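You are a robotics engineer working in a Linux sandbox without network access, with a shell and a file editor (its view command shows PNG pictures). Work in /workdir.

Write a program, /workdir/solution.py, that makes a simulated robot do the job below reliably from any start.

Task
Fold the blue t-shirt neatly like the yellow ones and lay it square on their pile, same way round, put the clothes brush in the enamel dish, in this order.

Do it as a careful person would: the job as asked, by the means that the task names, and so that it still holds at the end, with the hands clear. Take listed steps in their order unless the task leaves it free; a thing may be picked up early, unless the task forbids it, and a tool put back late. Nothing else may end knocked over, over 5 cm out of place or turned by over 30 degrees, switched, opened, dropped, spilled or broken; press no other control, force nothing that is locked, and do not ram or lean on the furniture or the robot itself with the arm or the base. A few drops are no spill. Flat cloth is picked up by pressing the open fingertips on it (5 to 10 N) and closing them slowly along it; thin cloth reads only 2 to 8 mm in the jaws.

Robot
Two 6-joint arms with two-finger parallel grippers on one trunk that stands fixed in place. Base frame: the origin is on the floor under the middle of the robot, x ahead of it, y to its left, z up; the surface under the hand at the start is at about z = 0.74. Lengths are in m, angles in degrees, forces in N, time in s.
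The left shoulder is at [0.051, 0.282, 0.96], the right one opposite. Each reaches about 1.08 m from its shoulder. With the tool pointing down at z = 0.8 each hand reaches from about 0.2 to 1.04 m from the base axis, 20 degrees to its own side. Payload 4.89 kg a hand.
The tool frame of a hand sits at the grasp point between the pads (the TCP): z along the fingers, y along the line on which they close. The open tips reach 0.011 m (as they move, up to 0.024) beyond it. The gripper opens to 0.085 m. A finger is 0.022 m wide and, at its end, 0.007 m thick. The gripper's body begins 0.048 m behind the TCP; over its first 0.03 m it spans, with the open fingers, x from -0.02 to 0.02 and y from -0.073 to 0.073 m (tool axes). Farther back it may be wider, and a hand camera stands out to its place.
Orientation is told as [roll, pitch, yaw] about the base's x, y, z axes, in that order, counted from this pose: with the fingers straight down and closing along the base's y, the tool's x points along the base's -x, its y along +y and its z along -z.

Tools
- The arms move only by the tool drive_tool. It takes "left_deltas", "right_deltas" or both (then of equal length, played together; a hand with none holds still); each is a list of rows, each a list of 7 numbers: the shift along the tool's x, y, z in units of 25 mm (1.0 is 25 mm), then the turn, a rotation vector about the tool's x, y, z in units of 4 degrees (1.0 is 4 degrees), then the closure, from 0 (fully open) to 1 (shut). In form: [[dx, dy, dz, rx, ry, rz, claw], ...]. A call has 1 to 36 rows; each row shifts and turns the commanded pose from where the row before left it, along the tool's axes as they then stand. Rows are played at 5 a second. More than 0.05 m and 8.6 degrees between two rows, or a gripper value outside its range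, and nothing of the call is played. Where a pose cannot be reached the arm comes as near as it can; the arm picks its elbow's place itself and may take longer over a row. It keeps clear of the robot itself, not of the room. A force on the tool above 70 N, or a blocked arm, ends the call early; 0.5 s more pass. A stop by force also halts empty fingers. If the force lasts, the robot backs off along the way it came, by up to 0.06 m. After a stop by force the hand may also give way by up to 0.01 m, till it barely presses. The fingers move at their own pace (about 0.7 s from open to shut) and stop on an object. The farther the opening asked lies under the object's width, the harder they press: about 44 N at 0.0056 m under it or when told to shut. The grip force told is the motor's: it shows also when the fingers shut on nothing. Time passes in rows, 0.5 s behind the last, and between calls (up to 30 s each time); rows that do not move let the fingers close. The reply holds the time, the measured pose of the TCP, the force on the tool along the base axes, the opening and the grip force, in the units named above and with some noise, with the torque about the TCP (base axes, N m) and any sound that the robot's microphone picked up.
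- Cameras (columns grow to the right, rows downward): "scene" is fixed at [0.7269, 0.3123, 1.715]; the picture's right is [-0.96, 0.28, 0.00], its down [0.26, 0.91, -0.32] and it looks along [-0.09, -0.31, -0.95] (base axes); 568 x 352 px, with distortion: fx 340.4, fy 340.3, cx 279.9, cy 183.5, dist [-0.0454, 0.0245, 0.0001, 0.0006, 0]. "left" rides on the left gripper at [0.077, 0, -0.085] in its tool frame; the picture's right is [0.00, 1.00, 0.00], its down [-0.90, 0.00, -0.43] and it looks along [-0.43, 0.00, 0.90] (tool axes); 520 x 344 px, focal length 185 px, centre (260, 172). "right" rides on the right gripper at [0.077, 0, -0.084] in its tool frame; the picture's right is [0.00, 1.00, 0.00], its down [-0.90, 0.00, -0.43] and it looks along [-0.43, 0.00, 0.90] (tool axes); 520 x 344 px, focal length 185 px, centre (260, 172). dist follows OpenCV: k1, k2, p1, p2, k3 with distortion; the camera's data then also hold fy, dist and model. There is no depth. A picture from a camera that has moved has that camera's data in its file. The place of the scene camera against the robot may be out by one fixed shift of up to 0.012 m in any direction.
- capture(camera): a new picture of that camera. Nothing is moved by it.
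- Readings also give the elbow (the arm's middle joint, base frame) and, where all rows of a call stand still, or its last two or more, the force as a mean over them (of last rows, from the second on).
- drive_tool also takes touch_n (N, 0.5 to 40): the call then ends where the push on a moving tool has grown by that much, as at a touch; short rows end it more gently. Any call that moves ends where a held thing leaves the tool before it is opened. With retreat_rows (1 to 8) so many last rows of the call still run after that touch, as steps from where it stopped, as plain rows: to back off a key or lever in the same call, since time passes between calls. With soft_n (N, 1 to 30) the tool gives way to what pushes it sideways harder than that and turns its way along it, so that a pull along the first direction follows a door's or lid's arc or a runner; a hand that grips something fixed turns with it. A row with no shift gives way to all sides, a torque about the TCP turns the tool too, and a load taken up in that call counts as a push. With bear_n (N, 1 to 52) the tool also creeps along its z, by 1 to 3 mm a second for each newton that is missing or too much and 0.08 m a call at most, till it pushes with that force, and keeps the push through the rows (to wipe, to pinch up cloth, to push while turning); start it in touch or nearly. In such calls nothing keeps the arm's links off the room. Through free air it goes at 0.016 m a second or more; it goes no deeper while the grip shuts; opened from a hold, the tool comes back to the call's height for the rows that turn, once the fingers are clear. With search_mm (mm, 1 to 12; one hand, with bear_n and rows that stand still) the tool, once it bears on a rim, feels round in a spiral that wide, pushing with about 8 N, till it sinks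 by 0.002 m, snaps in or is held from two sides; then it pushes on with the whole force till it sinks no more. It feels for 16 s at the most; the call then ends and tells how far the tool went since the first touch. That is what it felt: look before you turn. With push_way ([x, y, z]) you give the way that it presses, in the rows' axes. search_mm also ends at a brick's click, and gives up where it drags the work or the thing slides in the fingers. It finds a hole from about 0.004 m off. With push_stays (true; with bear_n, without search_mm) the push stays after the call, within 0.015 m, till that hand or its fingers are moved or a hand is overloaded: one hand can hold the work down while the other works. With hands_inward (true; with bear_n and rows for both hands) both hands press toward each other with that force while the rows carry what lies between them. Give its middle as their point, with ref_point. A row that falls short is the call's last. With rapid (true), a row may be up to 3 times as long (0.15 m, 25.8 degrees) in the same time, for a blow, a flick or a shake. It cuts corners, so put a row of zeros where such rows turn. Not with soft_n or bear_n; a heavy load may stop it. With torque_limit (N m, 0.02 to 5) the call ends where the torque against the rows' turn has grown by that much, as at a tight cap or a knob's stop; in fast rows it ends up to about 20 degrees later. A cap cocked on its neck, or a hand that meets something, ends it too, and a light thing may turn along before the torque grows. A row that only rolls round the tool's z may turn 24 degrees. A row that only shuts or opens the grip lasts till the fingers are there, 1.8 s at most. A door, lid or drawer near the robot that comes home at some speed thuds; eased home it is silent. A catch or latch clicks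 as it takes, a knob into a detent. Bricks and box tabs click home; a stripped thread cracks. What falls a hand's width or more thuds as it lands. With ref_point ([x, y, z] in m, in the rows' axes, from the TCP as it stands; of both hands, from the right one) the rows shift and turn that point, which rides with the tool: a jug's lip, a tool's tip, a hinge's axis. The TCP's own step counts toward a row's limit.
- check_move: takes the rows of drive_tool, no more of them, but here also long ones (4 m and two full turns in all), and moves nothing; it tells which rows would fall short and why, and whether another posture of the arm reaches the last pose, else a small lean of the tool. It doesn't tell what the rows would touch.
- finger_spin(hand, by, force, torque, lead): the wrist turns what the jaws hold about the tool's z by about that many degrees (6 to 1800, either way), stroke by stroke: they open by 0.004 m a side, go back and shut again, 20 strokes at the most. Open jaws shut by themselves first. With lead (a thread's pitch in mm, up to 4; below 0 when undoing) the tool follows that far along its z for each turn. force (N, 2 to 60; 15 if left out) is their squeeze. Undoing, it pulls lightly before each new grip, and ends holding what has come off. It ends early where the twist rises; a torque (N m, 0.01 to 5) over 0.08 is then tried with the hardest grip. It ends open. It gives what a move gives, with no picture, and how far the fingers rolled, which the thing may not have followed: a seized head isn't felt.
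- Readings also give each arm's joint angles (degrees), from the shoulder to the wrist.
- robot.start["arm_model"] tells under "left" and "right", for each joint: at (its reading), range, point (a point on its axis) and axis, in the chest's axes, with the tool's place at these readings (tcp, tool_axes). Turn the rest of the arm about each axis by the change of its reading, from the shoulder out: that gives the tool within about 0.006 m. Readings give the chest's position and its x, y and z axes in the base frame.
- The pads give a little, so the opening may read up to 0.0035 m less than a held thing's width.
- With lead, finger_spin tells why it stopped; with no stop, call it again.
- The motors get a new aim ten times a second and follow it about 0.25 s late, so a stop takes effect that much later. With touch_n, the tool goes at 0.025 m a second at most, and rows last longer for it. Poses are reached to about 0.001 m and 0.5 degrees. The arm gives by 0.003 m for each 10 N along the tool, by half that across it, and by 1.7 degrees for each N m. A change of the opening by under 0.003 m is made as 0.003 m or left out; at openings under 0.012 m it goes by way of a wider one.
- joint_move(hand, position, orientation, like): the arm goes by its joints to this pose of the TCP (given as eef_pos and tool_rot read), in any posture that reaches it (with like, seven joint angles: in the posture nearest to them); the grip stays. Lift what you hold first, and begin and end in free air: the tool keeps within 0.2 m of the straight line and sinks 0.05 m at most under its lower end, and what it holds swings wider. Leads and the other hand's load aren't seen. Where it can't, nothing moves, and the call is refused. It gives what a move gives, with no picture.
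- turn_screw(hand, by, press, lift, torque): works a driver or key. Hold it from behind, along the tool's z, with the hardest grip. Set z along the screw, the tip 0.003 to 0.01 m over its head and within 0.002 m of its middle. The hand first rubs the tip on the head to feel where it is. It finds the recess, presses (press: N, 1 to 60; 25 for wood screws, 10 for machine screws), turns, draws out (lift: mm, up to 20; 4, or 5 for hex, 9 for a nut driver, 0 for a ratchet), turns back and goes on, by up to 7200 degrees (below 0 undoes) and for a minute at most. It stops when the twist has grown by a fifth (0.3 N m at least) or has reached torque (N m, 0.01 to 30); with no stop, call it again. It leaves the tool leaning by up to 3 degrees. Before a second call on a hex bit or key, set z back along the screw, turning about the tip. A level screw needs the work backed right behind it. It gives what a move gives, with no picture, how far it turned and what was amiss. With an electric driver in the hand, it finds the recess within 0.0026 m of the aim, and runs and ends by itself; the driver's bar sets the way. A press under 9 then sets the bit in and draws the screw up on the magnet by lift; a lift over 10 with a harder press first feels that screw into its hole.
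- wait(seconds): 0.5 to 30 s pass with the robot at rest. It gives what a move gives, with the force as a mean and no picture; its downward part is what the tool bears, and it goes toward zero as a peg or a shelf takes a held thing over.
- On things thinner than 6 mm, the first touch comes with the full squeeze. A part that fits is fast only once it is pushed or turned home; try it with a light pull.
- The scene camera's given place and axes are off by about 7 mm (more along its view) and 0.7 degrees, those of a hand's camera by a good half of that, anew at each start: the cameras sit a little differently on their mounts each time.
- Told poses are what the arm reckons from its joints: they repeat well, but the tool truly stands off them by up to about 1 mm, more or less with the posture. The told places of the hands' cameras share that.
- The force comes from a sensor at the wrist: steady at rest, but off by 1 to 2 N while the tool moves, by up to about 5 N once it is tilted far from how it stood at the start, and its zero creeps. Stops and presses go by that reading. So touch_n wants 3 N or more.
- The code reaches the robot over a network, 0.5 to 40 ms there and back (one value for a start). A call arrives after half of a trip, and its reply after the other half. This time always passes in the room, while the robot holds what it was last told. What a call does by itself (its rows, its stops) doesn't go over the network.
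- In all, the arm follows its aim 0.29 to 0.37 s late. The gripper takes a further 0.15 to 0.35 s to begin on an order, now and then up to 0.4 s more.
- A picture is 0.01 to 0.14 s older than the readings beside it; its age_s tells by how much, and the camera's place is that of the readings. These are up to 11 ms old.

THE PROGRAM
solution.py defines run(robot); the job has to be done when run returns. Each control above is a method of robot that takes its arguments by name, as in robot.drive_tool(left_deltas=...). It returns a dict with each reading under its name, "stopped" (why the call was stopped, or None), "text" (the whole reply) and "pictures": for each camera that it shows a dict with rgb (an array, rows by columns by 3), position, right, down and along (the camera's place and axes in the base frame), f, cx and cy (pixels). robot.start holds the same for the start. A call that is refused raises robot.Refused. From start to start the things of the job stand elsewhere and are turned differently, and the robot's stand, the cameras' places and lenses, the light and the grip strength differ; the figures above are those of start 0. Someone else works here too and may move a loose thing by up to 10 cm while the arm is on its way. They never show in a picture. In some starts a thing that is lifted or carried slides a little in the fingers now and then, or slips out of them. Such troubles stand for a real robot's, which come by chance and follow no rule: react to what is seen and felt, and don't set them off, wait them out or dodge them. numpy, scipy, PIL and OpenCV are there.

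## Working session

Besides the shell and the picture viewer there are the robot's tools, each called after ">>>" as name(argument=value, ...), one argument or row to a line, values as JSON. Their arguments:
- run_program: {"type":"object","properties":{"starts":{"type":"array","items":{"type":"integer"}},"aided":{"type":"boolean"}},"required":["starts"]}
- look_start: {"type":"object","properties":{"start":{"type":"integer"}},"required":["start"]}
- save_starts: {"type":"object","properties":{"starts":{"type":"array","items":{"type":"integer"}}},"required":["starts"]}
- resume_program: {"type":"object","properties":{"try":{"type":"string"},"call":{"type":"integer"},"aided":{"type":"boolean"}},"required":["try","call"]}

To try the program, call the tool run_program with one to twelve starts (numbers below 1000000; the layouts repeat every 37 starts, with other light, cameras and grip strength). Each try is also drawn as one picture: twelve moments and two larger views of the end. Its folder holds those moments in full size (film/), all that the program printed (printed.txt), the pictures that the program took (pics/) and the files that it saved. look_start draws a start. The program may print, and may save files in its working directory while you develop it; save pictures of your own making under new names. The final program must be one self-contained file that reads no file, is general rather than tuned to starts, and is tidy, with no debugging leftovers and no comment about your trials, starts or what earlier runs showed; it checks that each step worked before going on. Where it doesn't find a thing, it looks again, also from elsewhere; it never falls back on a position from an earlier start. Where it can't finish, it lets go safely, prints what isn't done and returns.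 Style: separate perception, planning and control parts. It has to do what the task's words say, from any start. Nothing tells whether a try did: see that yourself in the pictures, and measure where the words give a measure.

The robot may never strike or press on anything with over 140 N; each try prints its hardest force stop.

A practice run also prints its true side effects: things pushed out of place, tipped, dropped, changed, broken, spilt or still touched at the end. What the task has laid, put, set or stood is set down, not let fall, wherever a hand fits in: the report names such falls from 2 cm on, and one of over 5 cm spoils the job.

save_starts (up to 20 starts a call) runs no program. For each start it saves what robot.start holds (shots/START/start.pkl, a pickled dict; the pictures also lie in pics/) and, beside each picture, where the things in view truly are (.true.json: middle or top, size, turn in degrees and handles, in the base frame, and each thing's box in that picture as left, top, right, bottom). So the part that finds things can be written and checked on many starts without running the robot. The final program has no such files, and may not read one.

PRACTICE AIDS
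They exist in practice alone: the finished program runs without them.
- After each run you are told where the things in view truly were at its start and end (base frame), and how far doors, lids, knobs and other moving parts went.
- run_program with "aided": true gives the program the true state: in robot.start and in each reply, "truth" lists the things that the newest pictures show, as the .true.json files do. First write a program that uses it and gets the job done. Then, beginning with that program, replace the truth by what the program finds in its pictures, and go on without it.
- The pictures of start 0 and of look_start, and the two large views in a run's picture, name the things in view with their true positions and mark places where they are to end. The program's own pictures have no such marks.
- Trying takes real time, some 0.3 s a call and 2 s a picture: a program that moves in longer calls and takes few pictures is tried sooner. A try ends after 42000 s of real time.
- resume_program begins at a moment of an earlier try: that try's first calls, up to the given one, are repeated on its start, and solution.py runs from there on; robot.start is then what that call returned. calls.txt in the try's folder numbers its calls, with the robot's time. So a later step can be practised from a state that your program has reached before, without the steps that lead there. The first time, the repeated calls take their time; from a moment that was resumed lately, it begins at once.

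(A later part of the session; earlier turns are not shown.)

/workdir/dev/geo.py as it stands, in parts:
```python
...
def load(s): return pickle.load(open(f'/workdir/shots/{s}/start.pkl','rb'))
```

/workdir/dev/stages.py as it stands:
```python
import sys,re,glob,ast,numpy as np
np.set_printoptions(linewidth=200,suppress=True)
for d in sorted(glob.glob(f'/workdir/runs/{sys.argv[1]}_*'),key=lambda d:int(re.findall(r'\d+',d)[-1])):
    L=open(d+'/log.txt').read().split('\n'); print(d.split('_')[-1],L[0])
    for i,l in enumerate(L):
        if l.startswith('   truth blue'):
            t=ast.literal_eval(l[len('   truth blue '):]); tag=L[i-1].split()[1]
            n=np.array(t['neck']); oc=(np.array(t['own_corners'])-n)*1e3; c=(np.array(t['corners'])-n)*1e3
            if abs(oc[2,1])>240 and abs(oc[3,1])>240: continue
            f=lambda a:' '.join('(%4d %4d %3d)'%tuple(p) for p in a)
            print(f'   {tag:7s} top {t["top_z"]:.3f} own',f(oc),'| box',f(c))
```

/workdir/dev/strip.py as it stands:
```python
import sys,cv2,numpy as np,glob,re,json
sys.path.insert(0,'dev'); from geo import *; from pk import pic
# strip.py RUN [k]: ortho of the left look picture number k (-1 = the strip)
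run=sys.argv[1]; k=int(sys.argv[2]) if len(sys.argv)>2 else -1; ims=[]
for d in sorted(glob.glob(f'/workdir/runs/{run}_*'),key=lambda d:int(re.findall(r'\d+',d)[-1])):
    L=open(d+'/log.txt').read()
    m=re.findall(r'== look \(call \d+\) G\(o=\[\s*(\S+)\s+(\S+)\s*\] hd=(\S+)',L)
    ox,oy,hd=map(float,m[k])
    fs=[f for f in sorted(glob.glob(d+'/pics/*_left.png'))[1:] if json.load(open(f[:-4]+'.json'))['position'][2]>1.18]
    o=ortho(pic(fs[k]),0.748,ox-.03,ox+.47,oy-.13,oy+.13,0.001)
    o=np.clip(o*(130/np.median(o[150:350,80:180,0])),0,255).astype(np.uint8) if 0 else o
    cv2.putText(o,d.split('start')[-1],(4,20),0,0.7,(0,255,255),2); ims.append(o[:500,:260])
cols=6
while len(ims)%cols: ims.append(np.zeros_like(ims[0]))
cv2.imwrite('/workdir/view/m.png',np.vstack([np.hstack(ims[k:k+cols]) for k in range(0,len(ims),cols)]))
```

```bash
cd /workdir && python3 dev/pk.py 010 && python3 dev/stages.py 010 | cut -c1-220 && grep -n "==\|!!\|truth brush" runs/010_start25/log.txt | tail -30 | cut -c1-260
```

```text
start3 {'HALF_LEAN': 20, 'LEAST_HALF_SPAN': 0.025, 'GRIP_INSET': 0.065}
   look    top 0.763 own (-432  163   0) (-431  -43   0) ( -99   37  -1) ( -85  252   0) | box ( -85  252   0) (-432  163   0) (-423  -94   8) ( -12  -84   4)
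   look    top 0.767 own (-435   30   0) (-430  -35   0) (-102   49  -1) ( -93  -39   3) | box (  12   52   6) (-426   84   8) (-422 -100   7) (  16  -52   5)
   follow  top 1.026 own ( -35   59  -8) ( -38  -37 -10) ( -43   29  53) ( -19  -42  70) | box (   1   81  13) ( -73   72   4) ( -65  -67  66) (  21  -73  11)
   packet  top 0.820 own ( -16   53  14) ( -22  -36   4) ( -66   30  11) ( -59  -46  23) | box (  -9   96  16) (-210   71  23) (-201  -75  22) ( -11  -95  -1)
start4 {}
   look    top 0.761 own (-429  175   0) (-433  -48   0) ( -95   52  -1) ( -80  254   0) | box ( -80  254   0) (-429  175   0) (-429  -95   2) ( -12  -83  17)
   look    top 0.766 own (-433   33   0) (-429  -57   0) (-100   54  -1) ( -93  -44   2) | box (  11   53   6) (-425   89   6) (-424 -105  11) (  -8  -88   6)
   follow  top 1.030 own ( -41   41   0) ( -39  -49   7) ( -60    8  52) ( -31  -38  70) | box (  11   74  11) ( -64   77  29) ( -64  -81  11) (  11  -72   8)
   packet  top 0.822 own ( -28   37   1) ( -35  -60   5) ( -66   -1  11) ( -65  -44  10) | box (  -7   76   8) (-209   71  17) (-218  -89  15) (  -8  -97   6)
start6 {'SIDE_SHOT': True}
   look    top 0.759 own (-433  162   0) (-430  -40  -1) ( -97   46  -1) ( -87  252   0) | box ( -87  252   0) (-433  162   0) (-424  -95  13) ( -10  -83  16)
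   look    top 0.766 own (-438   45   0) (-425  -47   0) ( -95   55  -1) ( -98  -41   3) | box ( -12   66   0) (-427   91   3) (-419 -106   9) (  -5  -85  -1)
   follow  top 1.029 own ( -35   61 -10) ( -52  -29   6) ( -48   12  50) ( -28  -38  96) | box ( -72   76   0) (-103  -29  27) (   3  -84   9) (   8   61  17)
   packet  top 0.820 own ( -12   83   3) ( -42  -38   0) ( -69   14  11) ( -98  -38  12) | box (-199   91  23) (-216  -68  26) (  -6  -87   6) ( -15   94   0)
start13 {}
   look    top 0.761 own (-432  163   0) (-428  -36  -1) ( -86   46  -1) ( -85  253   0) | box ( -85  253   0) (-432  163   0) (-424  -93  11) ( -15  -86  11)
   look    top 0.767 own (-437   46   0) (-425  -50   0) ( -95   55  -1) (-104  -20   7) | box (  -7   78   6) (-429   91   5) (-421 -104  12) (  -3  -78  14)
   follow  top 1.027 own ( -27   58  -2) ( -42  -37   5) ( -26   27  50) ( -18  -33  79) | box (  21   78  14) ( -60   81   8) ( -62  -73  25) (  30  -78  15)
   packet  top 0.820 own ( -13   61   5) ( -38  -42   5) ( -47   27  14) ( -72  -37  23) | box (-198  101  27) (-210  -67  18) (  -7  -86  20) (   2   89  11)
start16 {'TUCK': 'old', 'SIDE_SHOT': True}
   look    top 0.757 own (-428  171   0) (-431  -28  -1) ( -95   63  -1) ( -80  252   1) | box ( -80  252   1) (-428  171   0) (-428  -86  11) ( -11  -84   7)
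   look    top 0.770 own (-433   51   0) (-429  -40  -1) ( -96   68  -1) ( -93  -50   3) | box (  14   51  13) (-427   98   0) (-423  -98   0) (  -3  -78   8)
   follow  top 1.028 own ( -40   62   3) ( -27  -63   9) ( -42   22  59) (  -9  -38  59) | box (  -5   91  27) ( -78   60  13) ( -46 -102  14) (  28  -82   7)
   packet  top 0.819 own ( -40   63   9) ( -37  -66  18) ( -76   18   3) ( -47  -41  19) | box ( -37  100  14) (-220   38  23) (-192 -125  11) (   4  -99   3)
start17 {'LAY_PITCH': 15}
   look    top 0.760 own (-434  157  -2) (-432  -51  -2) (-103   34  -3) ( -88  248  -2) | box ( -88  248  -2) (-434  157  -2) (-422 -105   5) (  -7  -84   9)
   look    top 0.768 own (-434   20  -3) (-428  -53  -3) (-103   39  -4) ( -93  -21   0) | box (  11   53   1) (-425   76   3) (-419 -110  -2) (  -5  -80  -2)
   follow  top 1.029 own ( -41   21   7) ( -31  -43  11) ( -30    5  55) ( -15  -35  84) | box (  37   51   9) ( -72   56  22) ( -48  -85  75) (  27  -83   5)
   packet  top 0.823 own ( -52   30   3) ( -63  -65   3) ( -80    4   4) ( -75  -51  10) | box ( -14   67   5) (-222   27  25) (-193 -124  31) (  12  -87   3)
start18 {'LIFT_STEP': 0.045}
   look    top 0.761 own (-431  164   0) (-430  -37   0) ( -97   46  -1) ( -84  252   0) | box ( -84  252   0) (-431  164   0) (-423  -93  15) (  -9  -82  15)
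   look    top 0.765 own (-433   65   0) (-428  -30   0) ( -98   35  -1) (-102  -53   4) | box (  -5   77  11) (-422  105   5) (-425  -91  12) (  -8  -88   9)
   follow  top 1.026 own ( -30   61   7) ( -21  -44  16) ( -27    5  52) (   0  -36  65) | box (  16   81  14) ( -66   68  18) ( -54  -89  23) (  42  -82  17)
   packet  top 0.823 own ( -28   69   9) ( -54  -46  13) ( -61   15   4) ( -62  -36  20) | box ( -18   97  13) (-215   72  29) (-209  -93  27) (  -6  -99   8)
start20 {'DRAG': {1: 0.03, -1: 0.03}}
   look    top 0.760 own (-427  174   0) (-434  -47  -1) ( -98   52  -1) ( -78  255   0) | box ( -78  255   0) (-427  174   0) (-428  -94   4) ( -12  -86  14)
   look    top 0.764 own (-431   31   0) (-428  -41   0) ( -99   53  -1) ( -91  -43   3) | box (  17   52   4) (-421   92  12) (-423  -92  11) (  -8  -84   8)
   follow  top 1.023 own ( -28   40 -12) ( -26  -22   3) ( -50    5  54) ( -22  -41  84) | box ( -54   84 168) ( -57  -62 162) (  14  -83  16) (  16   74  14)
   packet  top 0.821 own ( -16   49  20) ( -19  -29   6) ( -72   -3  15) ( -73  -48  16) | box (-200   81  26) (-203  -77  24) (  -4  -87  13) (  -5   83   3)
start21 {'PINCH_OPENING': 0.035}
   look    top 0.760 own (-431  165  -1) (-429  -40  -2) (-107    5  -2) ( -84  253  -1) | box ( -84  253  -1) (-431  165  -1) (-427  -97   5) ( -10  -87  10)
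   look    top 0.766 own (-433   31   0) (-426  -50  -1) (-106   -3  -1) ( -91  -35   7) | box (  14   53   2) (-428   87   3) (-424 -108   3) (  -7  -88   9)
   follow  top 1.028 own ( -84   59   1) ( -27  -47  15) ( -37   -8  54) ( -20    5  10) | box (  11  117  26) ( -92   53   8) ( -49  -80  53) (  24  -89  18)
   packet  top 0.831 own ( -62   59  16) ( -49  -49  11) ( -66  -10   6) ( -17    8   2) | box ( -39  121  -5) (-212   64  25) (-216  -87  20) (  -8  -98   8)
start24 {'HALF_LEAN': 20, 'TUCK': 'old'}
   look    top 0.760 own (-434  162   0) (-433  -45   0) ( -89   57  -1) ( -88  252   0) | box ( -88  252   0) (-434  162   0) (-426  -99   8) ( -13  -88   4)
   look    top 0.767 own (-438   28   0) (-428  -54   0) ( -86   49  -1) ( -95  -47   3) | box (   8   48  17) (-427   81   6) (-424 -110   4) ( -11  -96   5)
   follow  top 1.029 own ( -30   42  -1) ( -24  -63   9) ( -50  -10  42) (  -2  -51  62) | box (   5   82  12) ( -71   62  23) ( -48  -89  93) (  32  -89  18)
   packet  top 0.823 own ( -18   47   4) ( -40  -65   7) ( -67  -12  12) ( -55  -50  17) | box ( -12   89   1) (-204   68  20) (-211  -94  14) (  -6 -103   7)
start25 {}
   look    top 0.759 own (-426  175   0) (-433  -46   0) (-101   54  -1) ( -77  253   0) | box ( -77  253   0) (-426  175   0) (-429  -93   2) (  13  -54   2)
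   look    top 0.767 own (-427   41   0) (-431  -56   0) (-104   59  -1) ( -87  -42   2) | box (  -7   73  21) (-422   97   6) (-424 -102   3) (  -7  -79   8)
   follow  top 1.029 own ( -20   36   6) ( -22  -37   1) ( -32   21  61) (  -1  -43  69) | box ( -40   78 111) ( -49  -60   7) (  35  -80  13) (  36   71  10)
   packet  top 0.818 own ( -40   37   4) ( -32  -47   5) ( -74   17  10) ( -56  -48  22) | box (  -4   84  15) (-211   67  15) (-202  -98  23) (  -5 -100   3)
start27 {'DRAG': {1: 0.03, -1: 0.03}, 'LAY_PITCH': 15, 'SIDE_SHOT': True}
   look    top 0.760 own (-435  154   0) (-430  -55   0) ( -90   58  -1) ( -90  251   0) | box ( -90  251   0) (-435  154   0) (-419 -107  12) ( -11  -84   5)
   look    top 0.766 own (-434   37   0) (-424  -62  -1) ( -88   52  -1) ( -95  -63   3) | box (  12   55   4) (-429   84   1) (-417 -113  10) ( -11  -91   3)
   follow  top 1.032 own ( -43   42  -4) ( -50  -75   5) ( -61   11  52) ( -21  -56  83) | box ( -13   70  55) ( -76   73  48) ( -80  -92  17) (   4  -87  13)
   packet  top 0.822 own ( -31   59   6) ( -40  -88   5) ( -75   17  10) ( -71  -53  14) | box ( -12   88  14) (-213   68  29) (-216  -93  22) ( -10  -99   2)
3:== look (call 4) G(o=[0.5445 0.2375] hd=0.5 w=0.3288 l=0.4371 ws=[326, 326, 326, 480, 366] whole=False) G(o=[ 0.5504 -0.1182] hd=3.1 w=0.1762 l=0.2171 ws=[166, 172, 176, 180, 180] whole=True)
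6:#6 n=15 ['r', ('touch_n', 3.0)] t=7.3 rt=38 r[0.6595, -0.1121, 0.8051] F[0.3, -0.6, 0.2] w0.0195 g0.1 !! stopped in row 9 (right hand): the force on the tool changed by as much as was asked; the commanded pose now l
9:#9 n=14 ['l', ('touch_n', 3.0)] t=13.7 rt=136 l[0.7638, 0.2382, 0.7676] F[0.2, -0.3, 2.4] w0.02 g0.0 !! stopped in row 8 (left hand): the force on the tool changed by as much as was asked; the commanded pose now li
12:== look (call 13) G(o=[0.545  0.2368] hd=0.7 w=0.3271 l=0.4356 ws=[326, 326, 326, 478, 360] whole=True) G(o=[ 0.5511 -0.1168] hd=2.5 w=0.1761 l=0.2169 ws=[166, 172, 176, 180, 180] whole=True)
14:== survey (call 13) 0.781061785604504 0.741600036554081 T(o=[0.728 0.47 ] hd=0.0 True)
17:== has_moved (call 17) False G(o=[0.545  0.2368] hd=0.7 w=0.3271 l=0.4356 ws=[326, 326, 326, 478, 360] whole=True)
26:== look (call 27) G(o=[0.5487 0.2433] hd=0.8 w=0.2585 l=0.4316 ws=[264, 254, 252, 316, 274] whole=True) G(o=[ 0.5506 -0.1172] hd=2.6 w=0.1759 l=0.2175 ws=[166, 172, 176, 180, 182] whole=True)
30:== has_moved (call 31) False G(o=[0.5487 0.2433] hd=0.8 w=0.2585 l=0.4316 ws=[264, 254, 252, 316, 274] whole=True)
39:== look (call 41) G(o=[0.5514 0.216 ] hd=1.3 w=0.1843 l=0.4318 ws=[190, 180, 172, 162, 160] whole=True) G(o=[ 0.5509 -0.1173] hd=2.6 w=0.1756 l=0.2172 ws=[166, 172, 176, 178, 180] whole=True)
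43:== has_moved (call 45) False G(o=[0.5514 0.216 ] hd=1.3 w=0.1843 l=0.4318 ws=[190, 180, 172, 162, 160] whole=True)
48:== has_moved (call 51) False G(o=[ 0.5509 -0.1173] hd=2.6 w=0.1756 l=0.2172 ws=[166, 172, 176, 178, 180] whole=True)
49:== follow (call 51) G(o=[ 0.5549 -0.1258] hd=4.1 w=0.1756 l=0.2172 ws=[166, 172, 176, 178, 180] whole=True)
56:== packet (call 57) G(o=[ 0.5441 -0.1199] hd=3.4 w=0.1799 l=0.2195 ws=[174, 178, 182, 192, 188] whole=True) [  4.   3. -10.   5.]
59:== dish (call 60) T(o=[ 0.899 -0.141] hd=90.0 True)
64:== brush (call 63) T(o=[0.72   0.4638] hd=6.0 True)
65:   truth brush {'centre': [0.721, 0.464, 0.755], 'yaw': -85.0, 'tilt': 0}
70:== grip (call 68) True T(o=[0.7168 0.463 ] hd=6.1 True)
72:#70 n=10 ['l', ('touch_n', 4.0)] t=108.7 rt=3279 l[0.6756, 0.1985, 0.7685] F[-0.3, -0.3, 0.4] w0.0335 g19.7 !! stopped in row 10 (left hand): the force on the tool changed by as much as was asked; the commanded pose now l
77:== brush (call 75) T(o=[0.6778 0.1988] hd=1.3 True)
78:   truth brush {'centre': [0.68, 0.199, 0.755], 'yaw': -90.0, 'tilt': 0}
83:== grip (call 80) True T(o=[0.6778 0.1985] hd=-0.9 True)
84:#81 n=14 ['r'] t=127.5 rt=3345 r[0.8176, 0.0761, 0.8052] F[0.3, 0.1, 0.2] w0.0 g16.3 !! stopped in row 7 (right hand): the held thing left the tool; the commanded pose is now the measured one
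85:== to_dish (call 81) T(o=[ 0.899 -0.141] hd=90.0 True)
```

View /workdir/view/m.png

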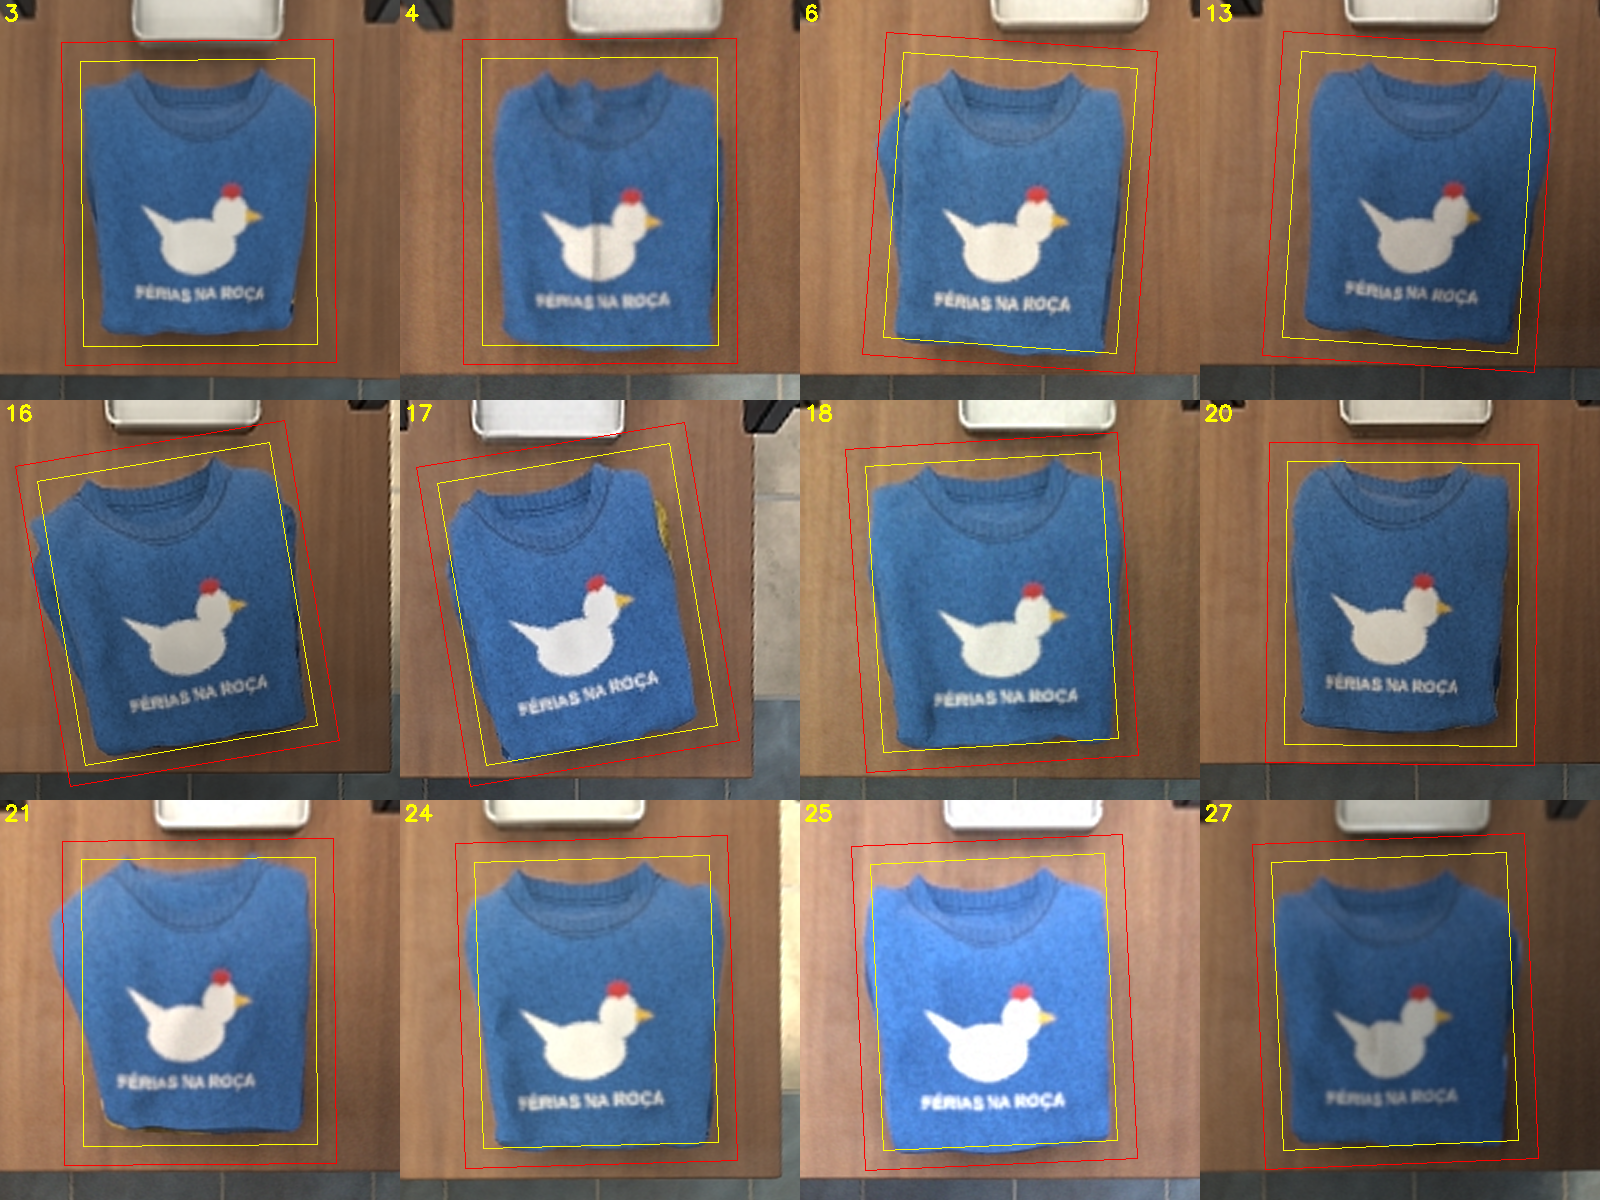

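```bash
cd /workdir && cat dev/mont.py; ls runs/010_start25/pics | grep png | tail -32 | tr '\n' ' '; tail -32 runs/010_start25/log.txt | cut -c1-200
```

```text
import sys,cv2,numpy as np,glob
# mont.py run cols scale [flip] names...
run,cols,sc=sys.argv[1],int(sys.argv[2]),float(sys.argv[3])
ims=[]
for n in sys.argv[4:]:
    for f in sorted(glob.glob(f'/workdir/runs/{run}*/pics/{n}*.png')):
        im=cv2.imread(f)
        if 'scene' not in f: im=im[::-1,::-1]
        im=cv2.resize(im,(int(540*sc),int(346*sc)),interpolation=cv2.INTER_CUBIC if sc>1 else cv2.INTER_AREA); cv2.putText(im,f.split('/')[-1][:-4],(4,16),0,0.55,(0,255,255),2); ims.append(im)
while len(ims)%cols: ims.append(np.zeros_like(ims[0]))
cv2.imwrite('/workdir/view/m.png',np.vstack([np.hstack(ims[k:k+cols]) for k in range(0,len(ims),cols)]))
050_left.png 053_left.png 054_right.png 061_left.png 062_right.png 070_right.png 071_scene.png 073_right.png 077_left.png 079_left.png 092_right.png 094_right.png 104_right.png 105_scene.png 106_left.png 107_right.png 109_right.png 111_right.png 114_right.png 116_right.png 118_right.png 120_right.png 124_left.png 125_scene.png 126_left.png 127_right.png 129_left.png 131_left.png 133_left.png 136_left.png 138_left.png 140_left.png #70 n=10 ['l', ('touch_n', 4.0)] t=108.7 rt=3279 l[0.6756, 0.1985, 0.7685] F[-0.3, -0.3, 0.4] w0.0335 g19.7 !! stopped in row 10 (left hand): the force on the tool changed by as much as was asked; the
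#71 n=2 ['l'] t=110.4 rt=3285 l[0.6756, 0.1985, 0.7686] F[0.1, -0.2, 0.5] w0.0549 g0.1
#72 n=3 ['l'] t=111.6 rt=3289 l[0.6748, 0.1986, 0.8698] F[0.4, -0.4, -0.4] w0.0549 g0.1
#73 n=10 ['l'] t=114.3 rt=3297 l[0.5588, 0.57, 1.0413] F[0.1, -0.5, 0.1] w0.0853 g0.0
#74 n=18 ['r'] t=118.5 rt=3311 r[0.6745, 0.1988, 0.9602] F[0.4, -0.9, 0.1] w0.0853 g0.1
== brush (call 75) T(o=[0.6778 0.1988] hd=1.3 True)
   truth brush {'centre': [0.68, 0.199, 0.755], 'yaw': -90.0, 'tilt': 0}
#76 n=4 ['r'] t=120.0 rt=3317 r[0.6734, 0.1991, 0.831] F[0.2, -0.3, 0.2] w0.0853 g0.1
#78 n=1 ['r'] t=121.5 rt=3322 r[0.6736, 0.1985, 0.8099] F[0.2, -0.2, 0.1] w0.0653 g0.1
#79 n=8 ['r', ('touch_n', 6.0)] t=123.8 rt=3329 r[0.6735, 0.1986, 0.7702] F[0.3, -0.2, 0.1] w0.0653 g0.0
#80 n=3 ['r'] t=125.6 rt=3336 r[0.6735, 0.1986, 0.7702] F[0.3, -0.2, 0.4] w0.0341 g19.8
== grip (call 80) True T(o=[0.6778 0.1985] hd=-0.9 True)
#81 n=14 ['r'] t=127.5 rt=3345 r[0.8176, 0.0761, 0.8052] F[0.3, 0.1, 0.2] w0.0 g16.3 !! stopped in row 7 (right hand): the held thing left the tool; the commanded pose is now the measured one
== to_dish (call 81) T(o=[ 0.899 -0.141] hd=90.0 True)
#82 n=2 ['r'] t=129.3 rt=3351 r[0.8178, 0.0759, 0.805] F[-0.1, 0.1, 0.4] w0.0551 g0.1
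#83 n=4 ['r'] t=130.8 rt=3355 r[0.8128, 0.0763, 0.9051] F[0.4, 0.2, -0.1] w0.0551 g0.1
#84 n=2 ['r'] t=132.5 rt=3360 r[0.7717, 0.0428, 0.961] F[0.0, -0.2, -0.2] w0.0853 g0.0
#89 n=11 ['r'] t=135.6 rt=3372 r[0.6611, -0.4205, 0.9604] F[0.3, 0.1, -0.1] w0.0853 g0.0
#91 n=6 ['r'] t=137.5 rt=3379 r[0.9104, -0.4196, 0.9618] F[-0.1, -0.1, 0.4] w0.0853 g0.1
#93 n=8 ['r'] t=139.8 rt=3386 r[0.661, -0.2006, 0.9593] F[0.0, -0.9, 0.2] w0.0853 g0.1
#95 n=5 ['r'] t=141.4 rt=3392 r[0.8808, -0.2076, 0.9613] F[-0.2, -0.6, -0.2] w0.0853 g0.0
#97 n=12 ['r'] t=144.7 rt=3403 r[0.6597, -0.6703, 0.9611] F[0.2, -0.1, -0.7] w0.0853 g0.2
#99 n=5 ['r'] t=146.4 rt=3410 r[0.8815, -0.6606, 0.9616] F[0.2, -0.5, 0.9] w0.0853 g0.1
#101 n=8 ['r'] t=148.8 rt=3417 r[0.5594, -0.5711, 1.0403] F[-0.1, 0.0, 0.2] w0.0853 g0.1
#102 n=13 ['l'] t=152.9 rt=3432 l[0.8216, 0.0769, 0.9621] F[0.5, -0.3, -0.3] w0.0853 g0.1
#107 n=9 ['l'] t=156.4 rt=3445 l[0.6617, 0.4203, 0.9606] F[0.3, -0.3, 0.0] w0.0853 g0.2
#109 n=6 ['l'] t=158.3 rt=3451 l[0.9106, 0.42, 0.9626] F[0.2, -0.5, 0.1] w0.0853 g0.0
#111 n=8 ['l'] t=160.6 rt=3456 l[0.6595, 0.2009, 0.9613] F[0.7, -0.5, 0.1] w0.0853 g0.1
#113 n=5 ['l'] t=162.3 rt=3461 l[0.8813, 0.208, 0.961] F[-0.2, -0.5, 0.0] w0.0853 g0.0
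#115 n=12 ['l'] t=166.3 rt=3472 l[0.6581, 0.6677, 0.9613] F[0.2, -0.4, -0.2] w0.0853 g0.0
#117 n=5 ['l'] t=167.9 rt=3479 l[0.8818, 0.6609, 0.9622] F[0.2, -0.5, 0.4] w0.0853 g0.1
#119 n=8 ['l'] t=171.1 rt=3488 l[0.5593, 0.5729, 1.0395] F[0.2, -0.8, 0.2] w0.0853 g0.0
```

```bash
cd /workdir && python3 dev/mont.py 010_start25 2 1.45 104_right 105_scene 124_left 136_left; python3 -c "
import json
for f in ('104_right','124_left'):
    print(json.load(open(f'runs/010_start25/pics/{f}.json')))"; ls runs/010_start25/pics | grep -c true; ls runs/010_start25
```

```text
{'position': [0.6947, 0.0433, 1.0458], 'right': [0.005, 1.0, -0.0048], 'down': [0.9041, -0.0025, 0.4275], 'along': [0.4274, -0.0065, -0.9041], 'f': 184.8, 'cx': 260.0, 'cy': 172.0, 'age_s': 0.041}
{'position': [0.7466, 0.076, 1.0428], 'right': [-0.0033, 1.0, -0.0005], 'down': [0.9029, 0.0032, 0.4297], 'along': [0.4297, 0.001, -0.903], 'f': 184.8, 'cx': 260.0, 'cy': 172.0, 'age_s': 0.038}
0
calls.txt
film
film.png
log.txt
pics
printed.txt
solution.py
```

View /workdir/view/m.png

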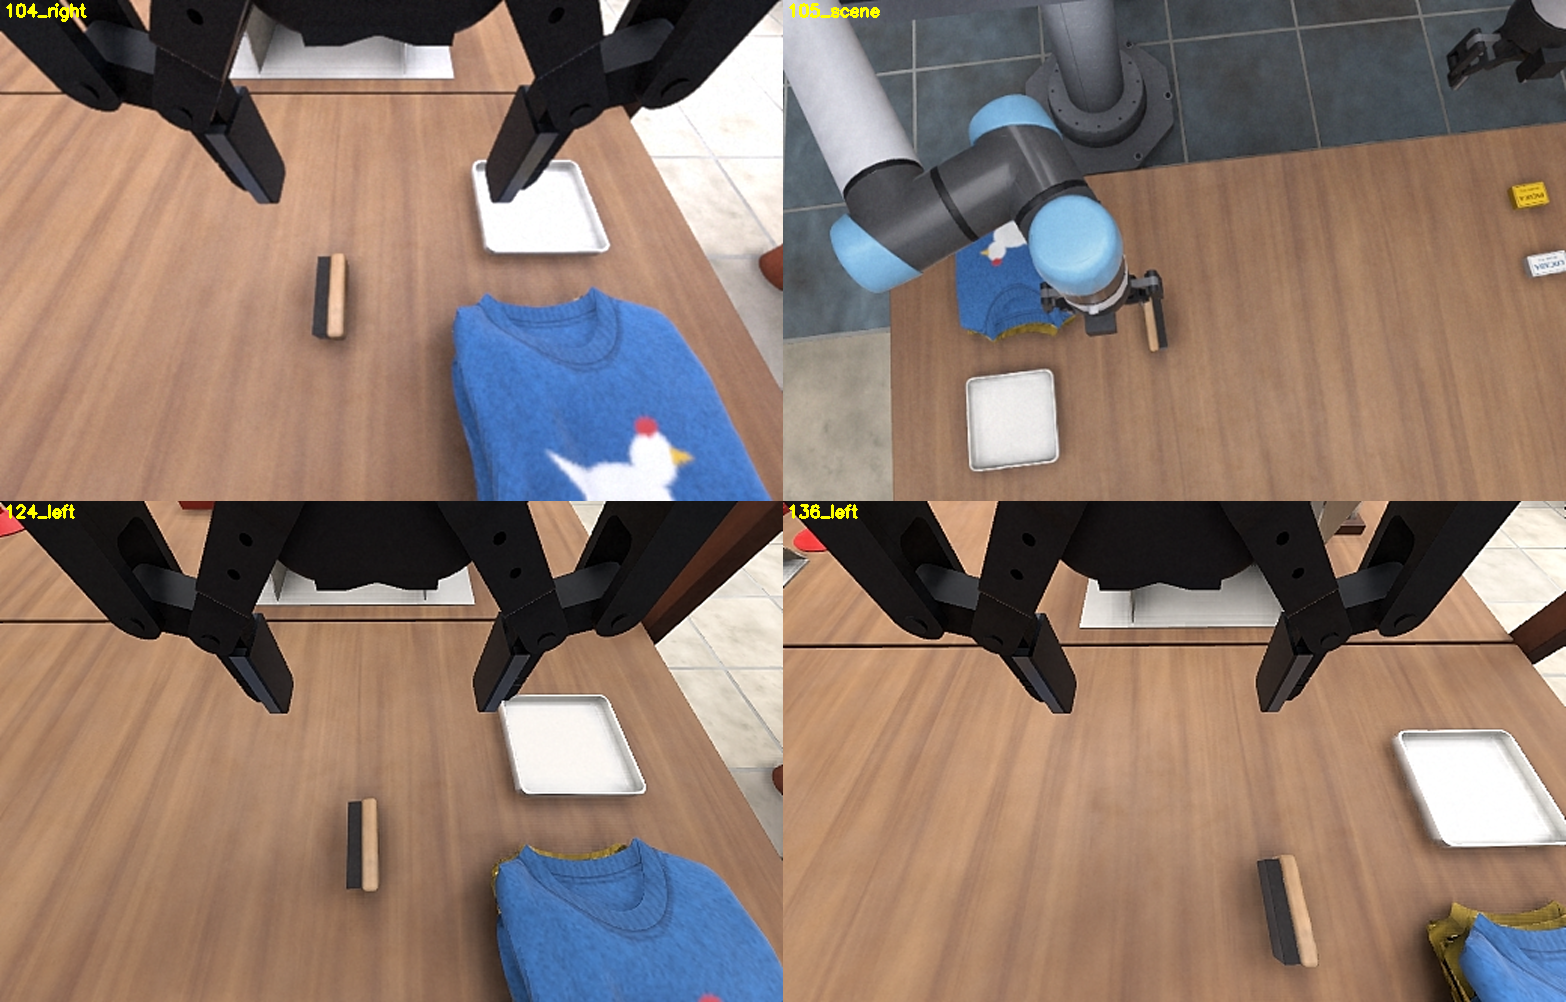

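```bash
cd /workdir && python3 - <<'E'
import glob,json,cv2,numpy as np
ims=[]
for s in (6,16,27):
    for f in sorted(glob.glob(f'runs/010_start{s}/pics/*_left.png')):
        p=json.load(open(f[:-4]+'.json'))
        if abs(p['right'][0])>.9 and p['position'][2]<.95:
            im=cv2.imread(f)[::-1,::-1]; ims.append(cv2.resize(im,None,fx=1.5,fy=1.5,interpolation=cv2.INTER_CUBIC)); print(f,p)
while len(ims)%2: ims.append(ims[0]*0)
cv2.imwrite('view/m.png',np.vstack([np.hstack(ims[k:k+2]) for k in range(0,len(ims),2)]))
E
```

```text
runs/010_start6/pics/054_left.png {'position': [0.7537, 0.2039, 0.9108], 'right': [1.0, -0.0073, 0.0018], 'down': [-0.0067, -0.7612, 0.6486], 'along': [-0.0034, -0.6486, -0.7612], 'f': 184.8, 'cx': 260.0, 'cy': 172.0, 'age_s': 0.036}
runs/010_start6/pics/073_left.png {'position': [0.655, 0.1445, 0.875], 'right': [1.0, 0.0036, -0.0057], 'down': [0.0067, -0.4882, 0.8727], 'along': [0.0004, -0.8727, -0.4883], 'f': 184.8, 'cx': 260.0, 'cy': 172.0, 'age_s': 0.034}
runs/010_start16/pics/054_left.png {'position': [0.7589, 0.2541, 0.9109], 'right': [0.9998, -0.0184, -0.0026], 'down': [-0.0124, -0.7633, 0.6459], 'along': [-0.0138, -0.6457, -0.7635], 'f': 184.8, 'cx': 260.0, 'cy': 172.0, 'age_s': 0.11}
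runs/010_start16/pics/074_left.png {'position': [0.6597, 0.1497, 0.8752], 'right': [1.0, 0.0005, 0.003], 'down': [-0.0023, -0.4933, 0.8698], 'along': [0.0019, -0.8698, -0.4933], 'f': 184.8, 'cx': 260.0, 'cy': 172.0, 'age_s': 0.096}
runs/010_start27/pics/053_left.png {'position': [0.747, 0.2703, 0.9104], 'right': [0.9998, 0.0175, -0.0043], 'down': [0.0161, -0.7588, 0.6512], 'along': [0.0081, -0.6511, -0.7589], 'f': 184.8, 'cx': 260.0, 'cy': 172.0, 'age_s': 0.099}
runs/010_start27/pics/073_left.png {'position': [0.6596, 0.1613, 0.8757], 'right': [1.0, 0.0007, -0.0003], 'down': [0.0006, -0.4898, 0.8718], 'along': [0.0005, -0.8718, -0.4898], 'f': 184.8, 'cx': 260.0, 'cy': 172.0, 'age_s': 0.092}
```

View /workdir/view/m.png

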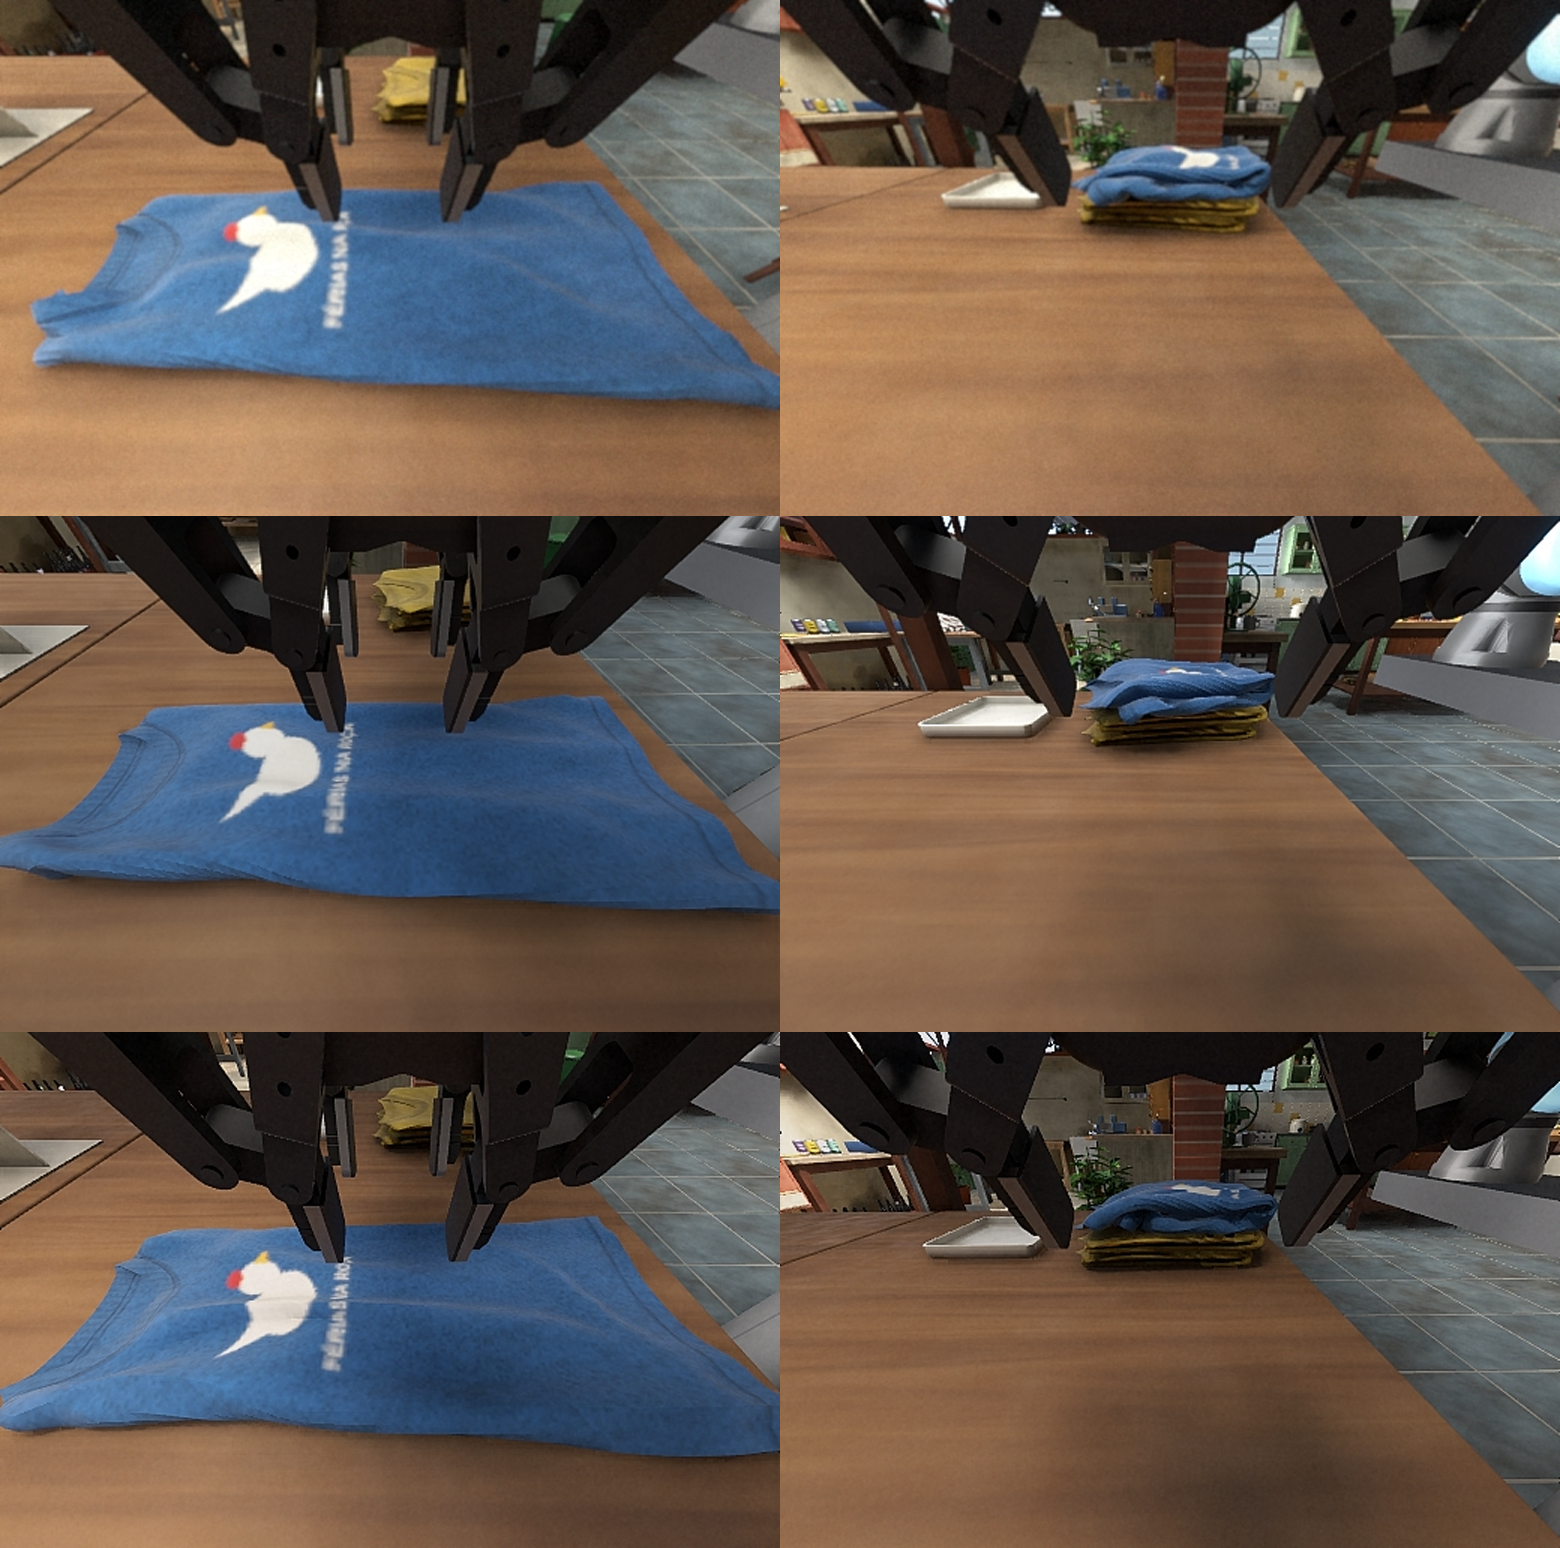

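```bash
cd /workdir && python3 dev/strip.py 010; for d in runs/010_*; do echo $d $(grep "== look" $d/log.txt | tail -2 | sed 's/.*(call [0-9]*) G(o=\[[^]]*\] \(hd=[^ ]*\) w=[^ ]* \(l=[^ ]* ws=\[[^]]*\]\).*G(.*/\1 \2/'); done
```

```text
runs/010_start13 hd=1.1 l=0.4333 ws=[254, 254, 252, 324, 282] hd=1.1 l=0.4348 ws=[194, 184, 174, 162, 158]
runs/010_start16 hd=0.5 l=0.4368 ws=[256, 252, 248, 321, 278] hd=0.1 l=0.4388 ws=[194, 180, 172, 162, 160]
runs/010_start17 hd=2.0 l=0.4354 ws=[254, 256, 252, 322, 274] hd=1.8 l=0.4319 ws=[184, 174, 162, 152, 150]
runs/010_start18 hd=1.0 l=0.4331 ws=[256, 248, 246, 320, 278] hd=-2.5 l=0.4318 ws=[194, 182, 176, 172, 170]
runs/010_start20 hd=0.3 l=0.4341 ws=[262, 258, 254, 322, 280] hd=-1.5 l=0.4308 ws=[184, 174, 168, 160, 158]
runs/010_start21 hd=0.8 l=0.4354 ws=[258, 254, 252, 324, 272] hd=0.1 l=0.4354 ws=[192, 180, 174, 166, 160]
runs/010_start24 hd=1.0 l=0.4364 ws=[260, 254, 256, 326, 276] hd=-0.2 l=0.4356 ws=[187, 178, 172, 162, 160]
runs/010_start25 hd=0.8 l=0.4316 ws=[264, 254, 252, 316, 274] hd=1.3 l=0.4318 ws=[190, 180, 172, 162, 160]
runs/010_start27 hd=2.9 l=0.4258 ws=[258, 254, 252, 328, 272] hd=1.2 l=0.4281 ws=[200, 184, 174, 164, 164]
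runs/010_start3 hd=1.5 l=0.4355 ws=[258, 256, 254, 324, 276] hd=0.4 l=0.4371 ws=[180, 172, 162, 156, 152]
runs/010_start4 hd=0.9 l=0.4355 ws=[264, 258, 254, 322, 282] hd=-0.5 l=0.4347 ws=[192, 182, 170, 162, 160]
runs/010_start6 hd=0.4 l=0.4350 ws=[254, 252, 250, 326, 270] hd=0.6 l=0.4299 ws=[192, 176, 166, 156, 152]
```

View /workdir/view/m.png

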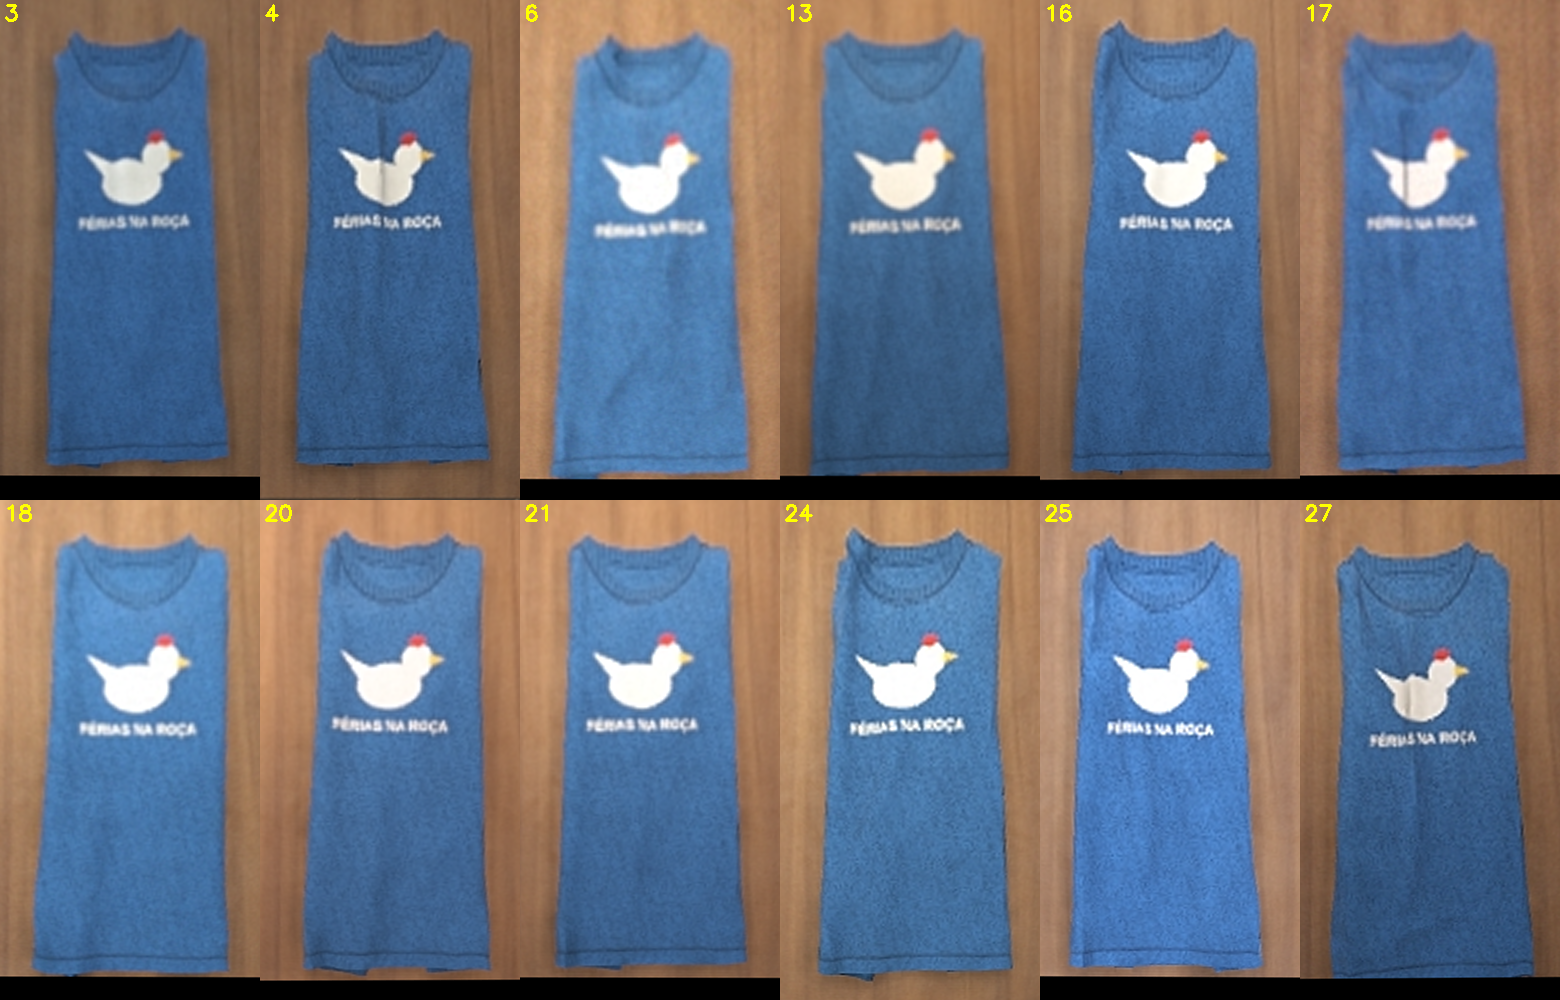

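```bash
cd /workdir && sed -i 's/oy-.13,oy+.13,0.001)/oy-.13,oy+.13,0.001)/' dev/strip.py && python3 dev/strip.py 010 -2 && cp view/m.png view/a.png && python3 dev/strip.py 009 && cp view/m.png view/b.png; for d in runs/009_*; do echo $d $(head -1 $d/log.txt); done
```

```text
runs/009_start0 {'GRIP_INSET': 0.05}
runs/009_start1 {'TAPER': 0.033, 'HEM_EXTRA': 0.008}
runs/009_start10 {'LAY_PITCH': 45, 'SPREAD': -0.005}
runs/009_start11 {'GRIP_INSET': 0.05, 'DRAG': {1: 0, -1: 0.03}}
runs/009_start15 {'TAPER': 0.02, 'HEM_EXTRA': 0.002, 'GRIP_INSET': 0.055, 'DRAG': {1: 0.01, -1: 0.03}}
runs/009_start19 {'TAPER': 0.016, 'HEM_EXTRA': 0}
runs/009_start2 {'GRIP_INSET': 0.05, 'DRAG': {1: 0.02, -1: 0.04}}
runs/009_start25 {'TAPER': 0.016, 'HEM_EXTRA': 0, 'DRAG': {1: 0, -1: 0.04}}
runs/009_start31 {'GRIP_INSET': 0.04}
runs/009_start7 {'TUCK': 'old'}
runs/009_start8 {'GRIP_INSET': 0.03, 'DRAG': {1: 0.02, -1: 0.02}}
runs/009_start9 {'LAY_PITCH': 10}
```

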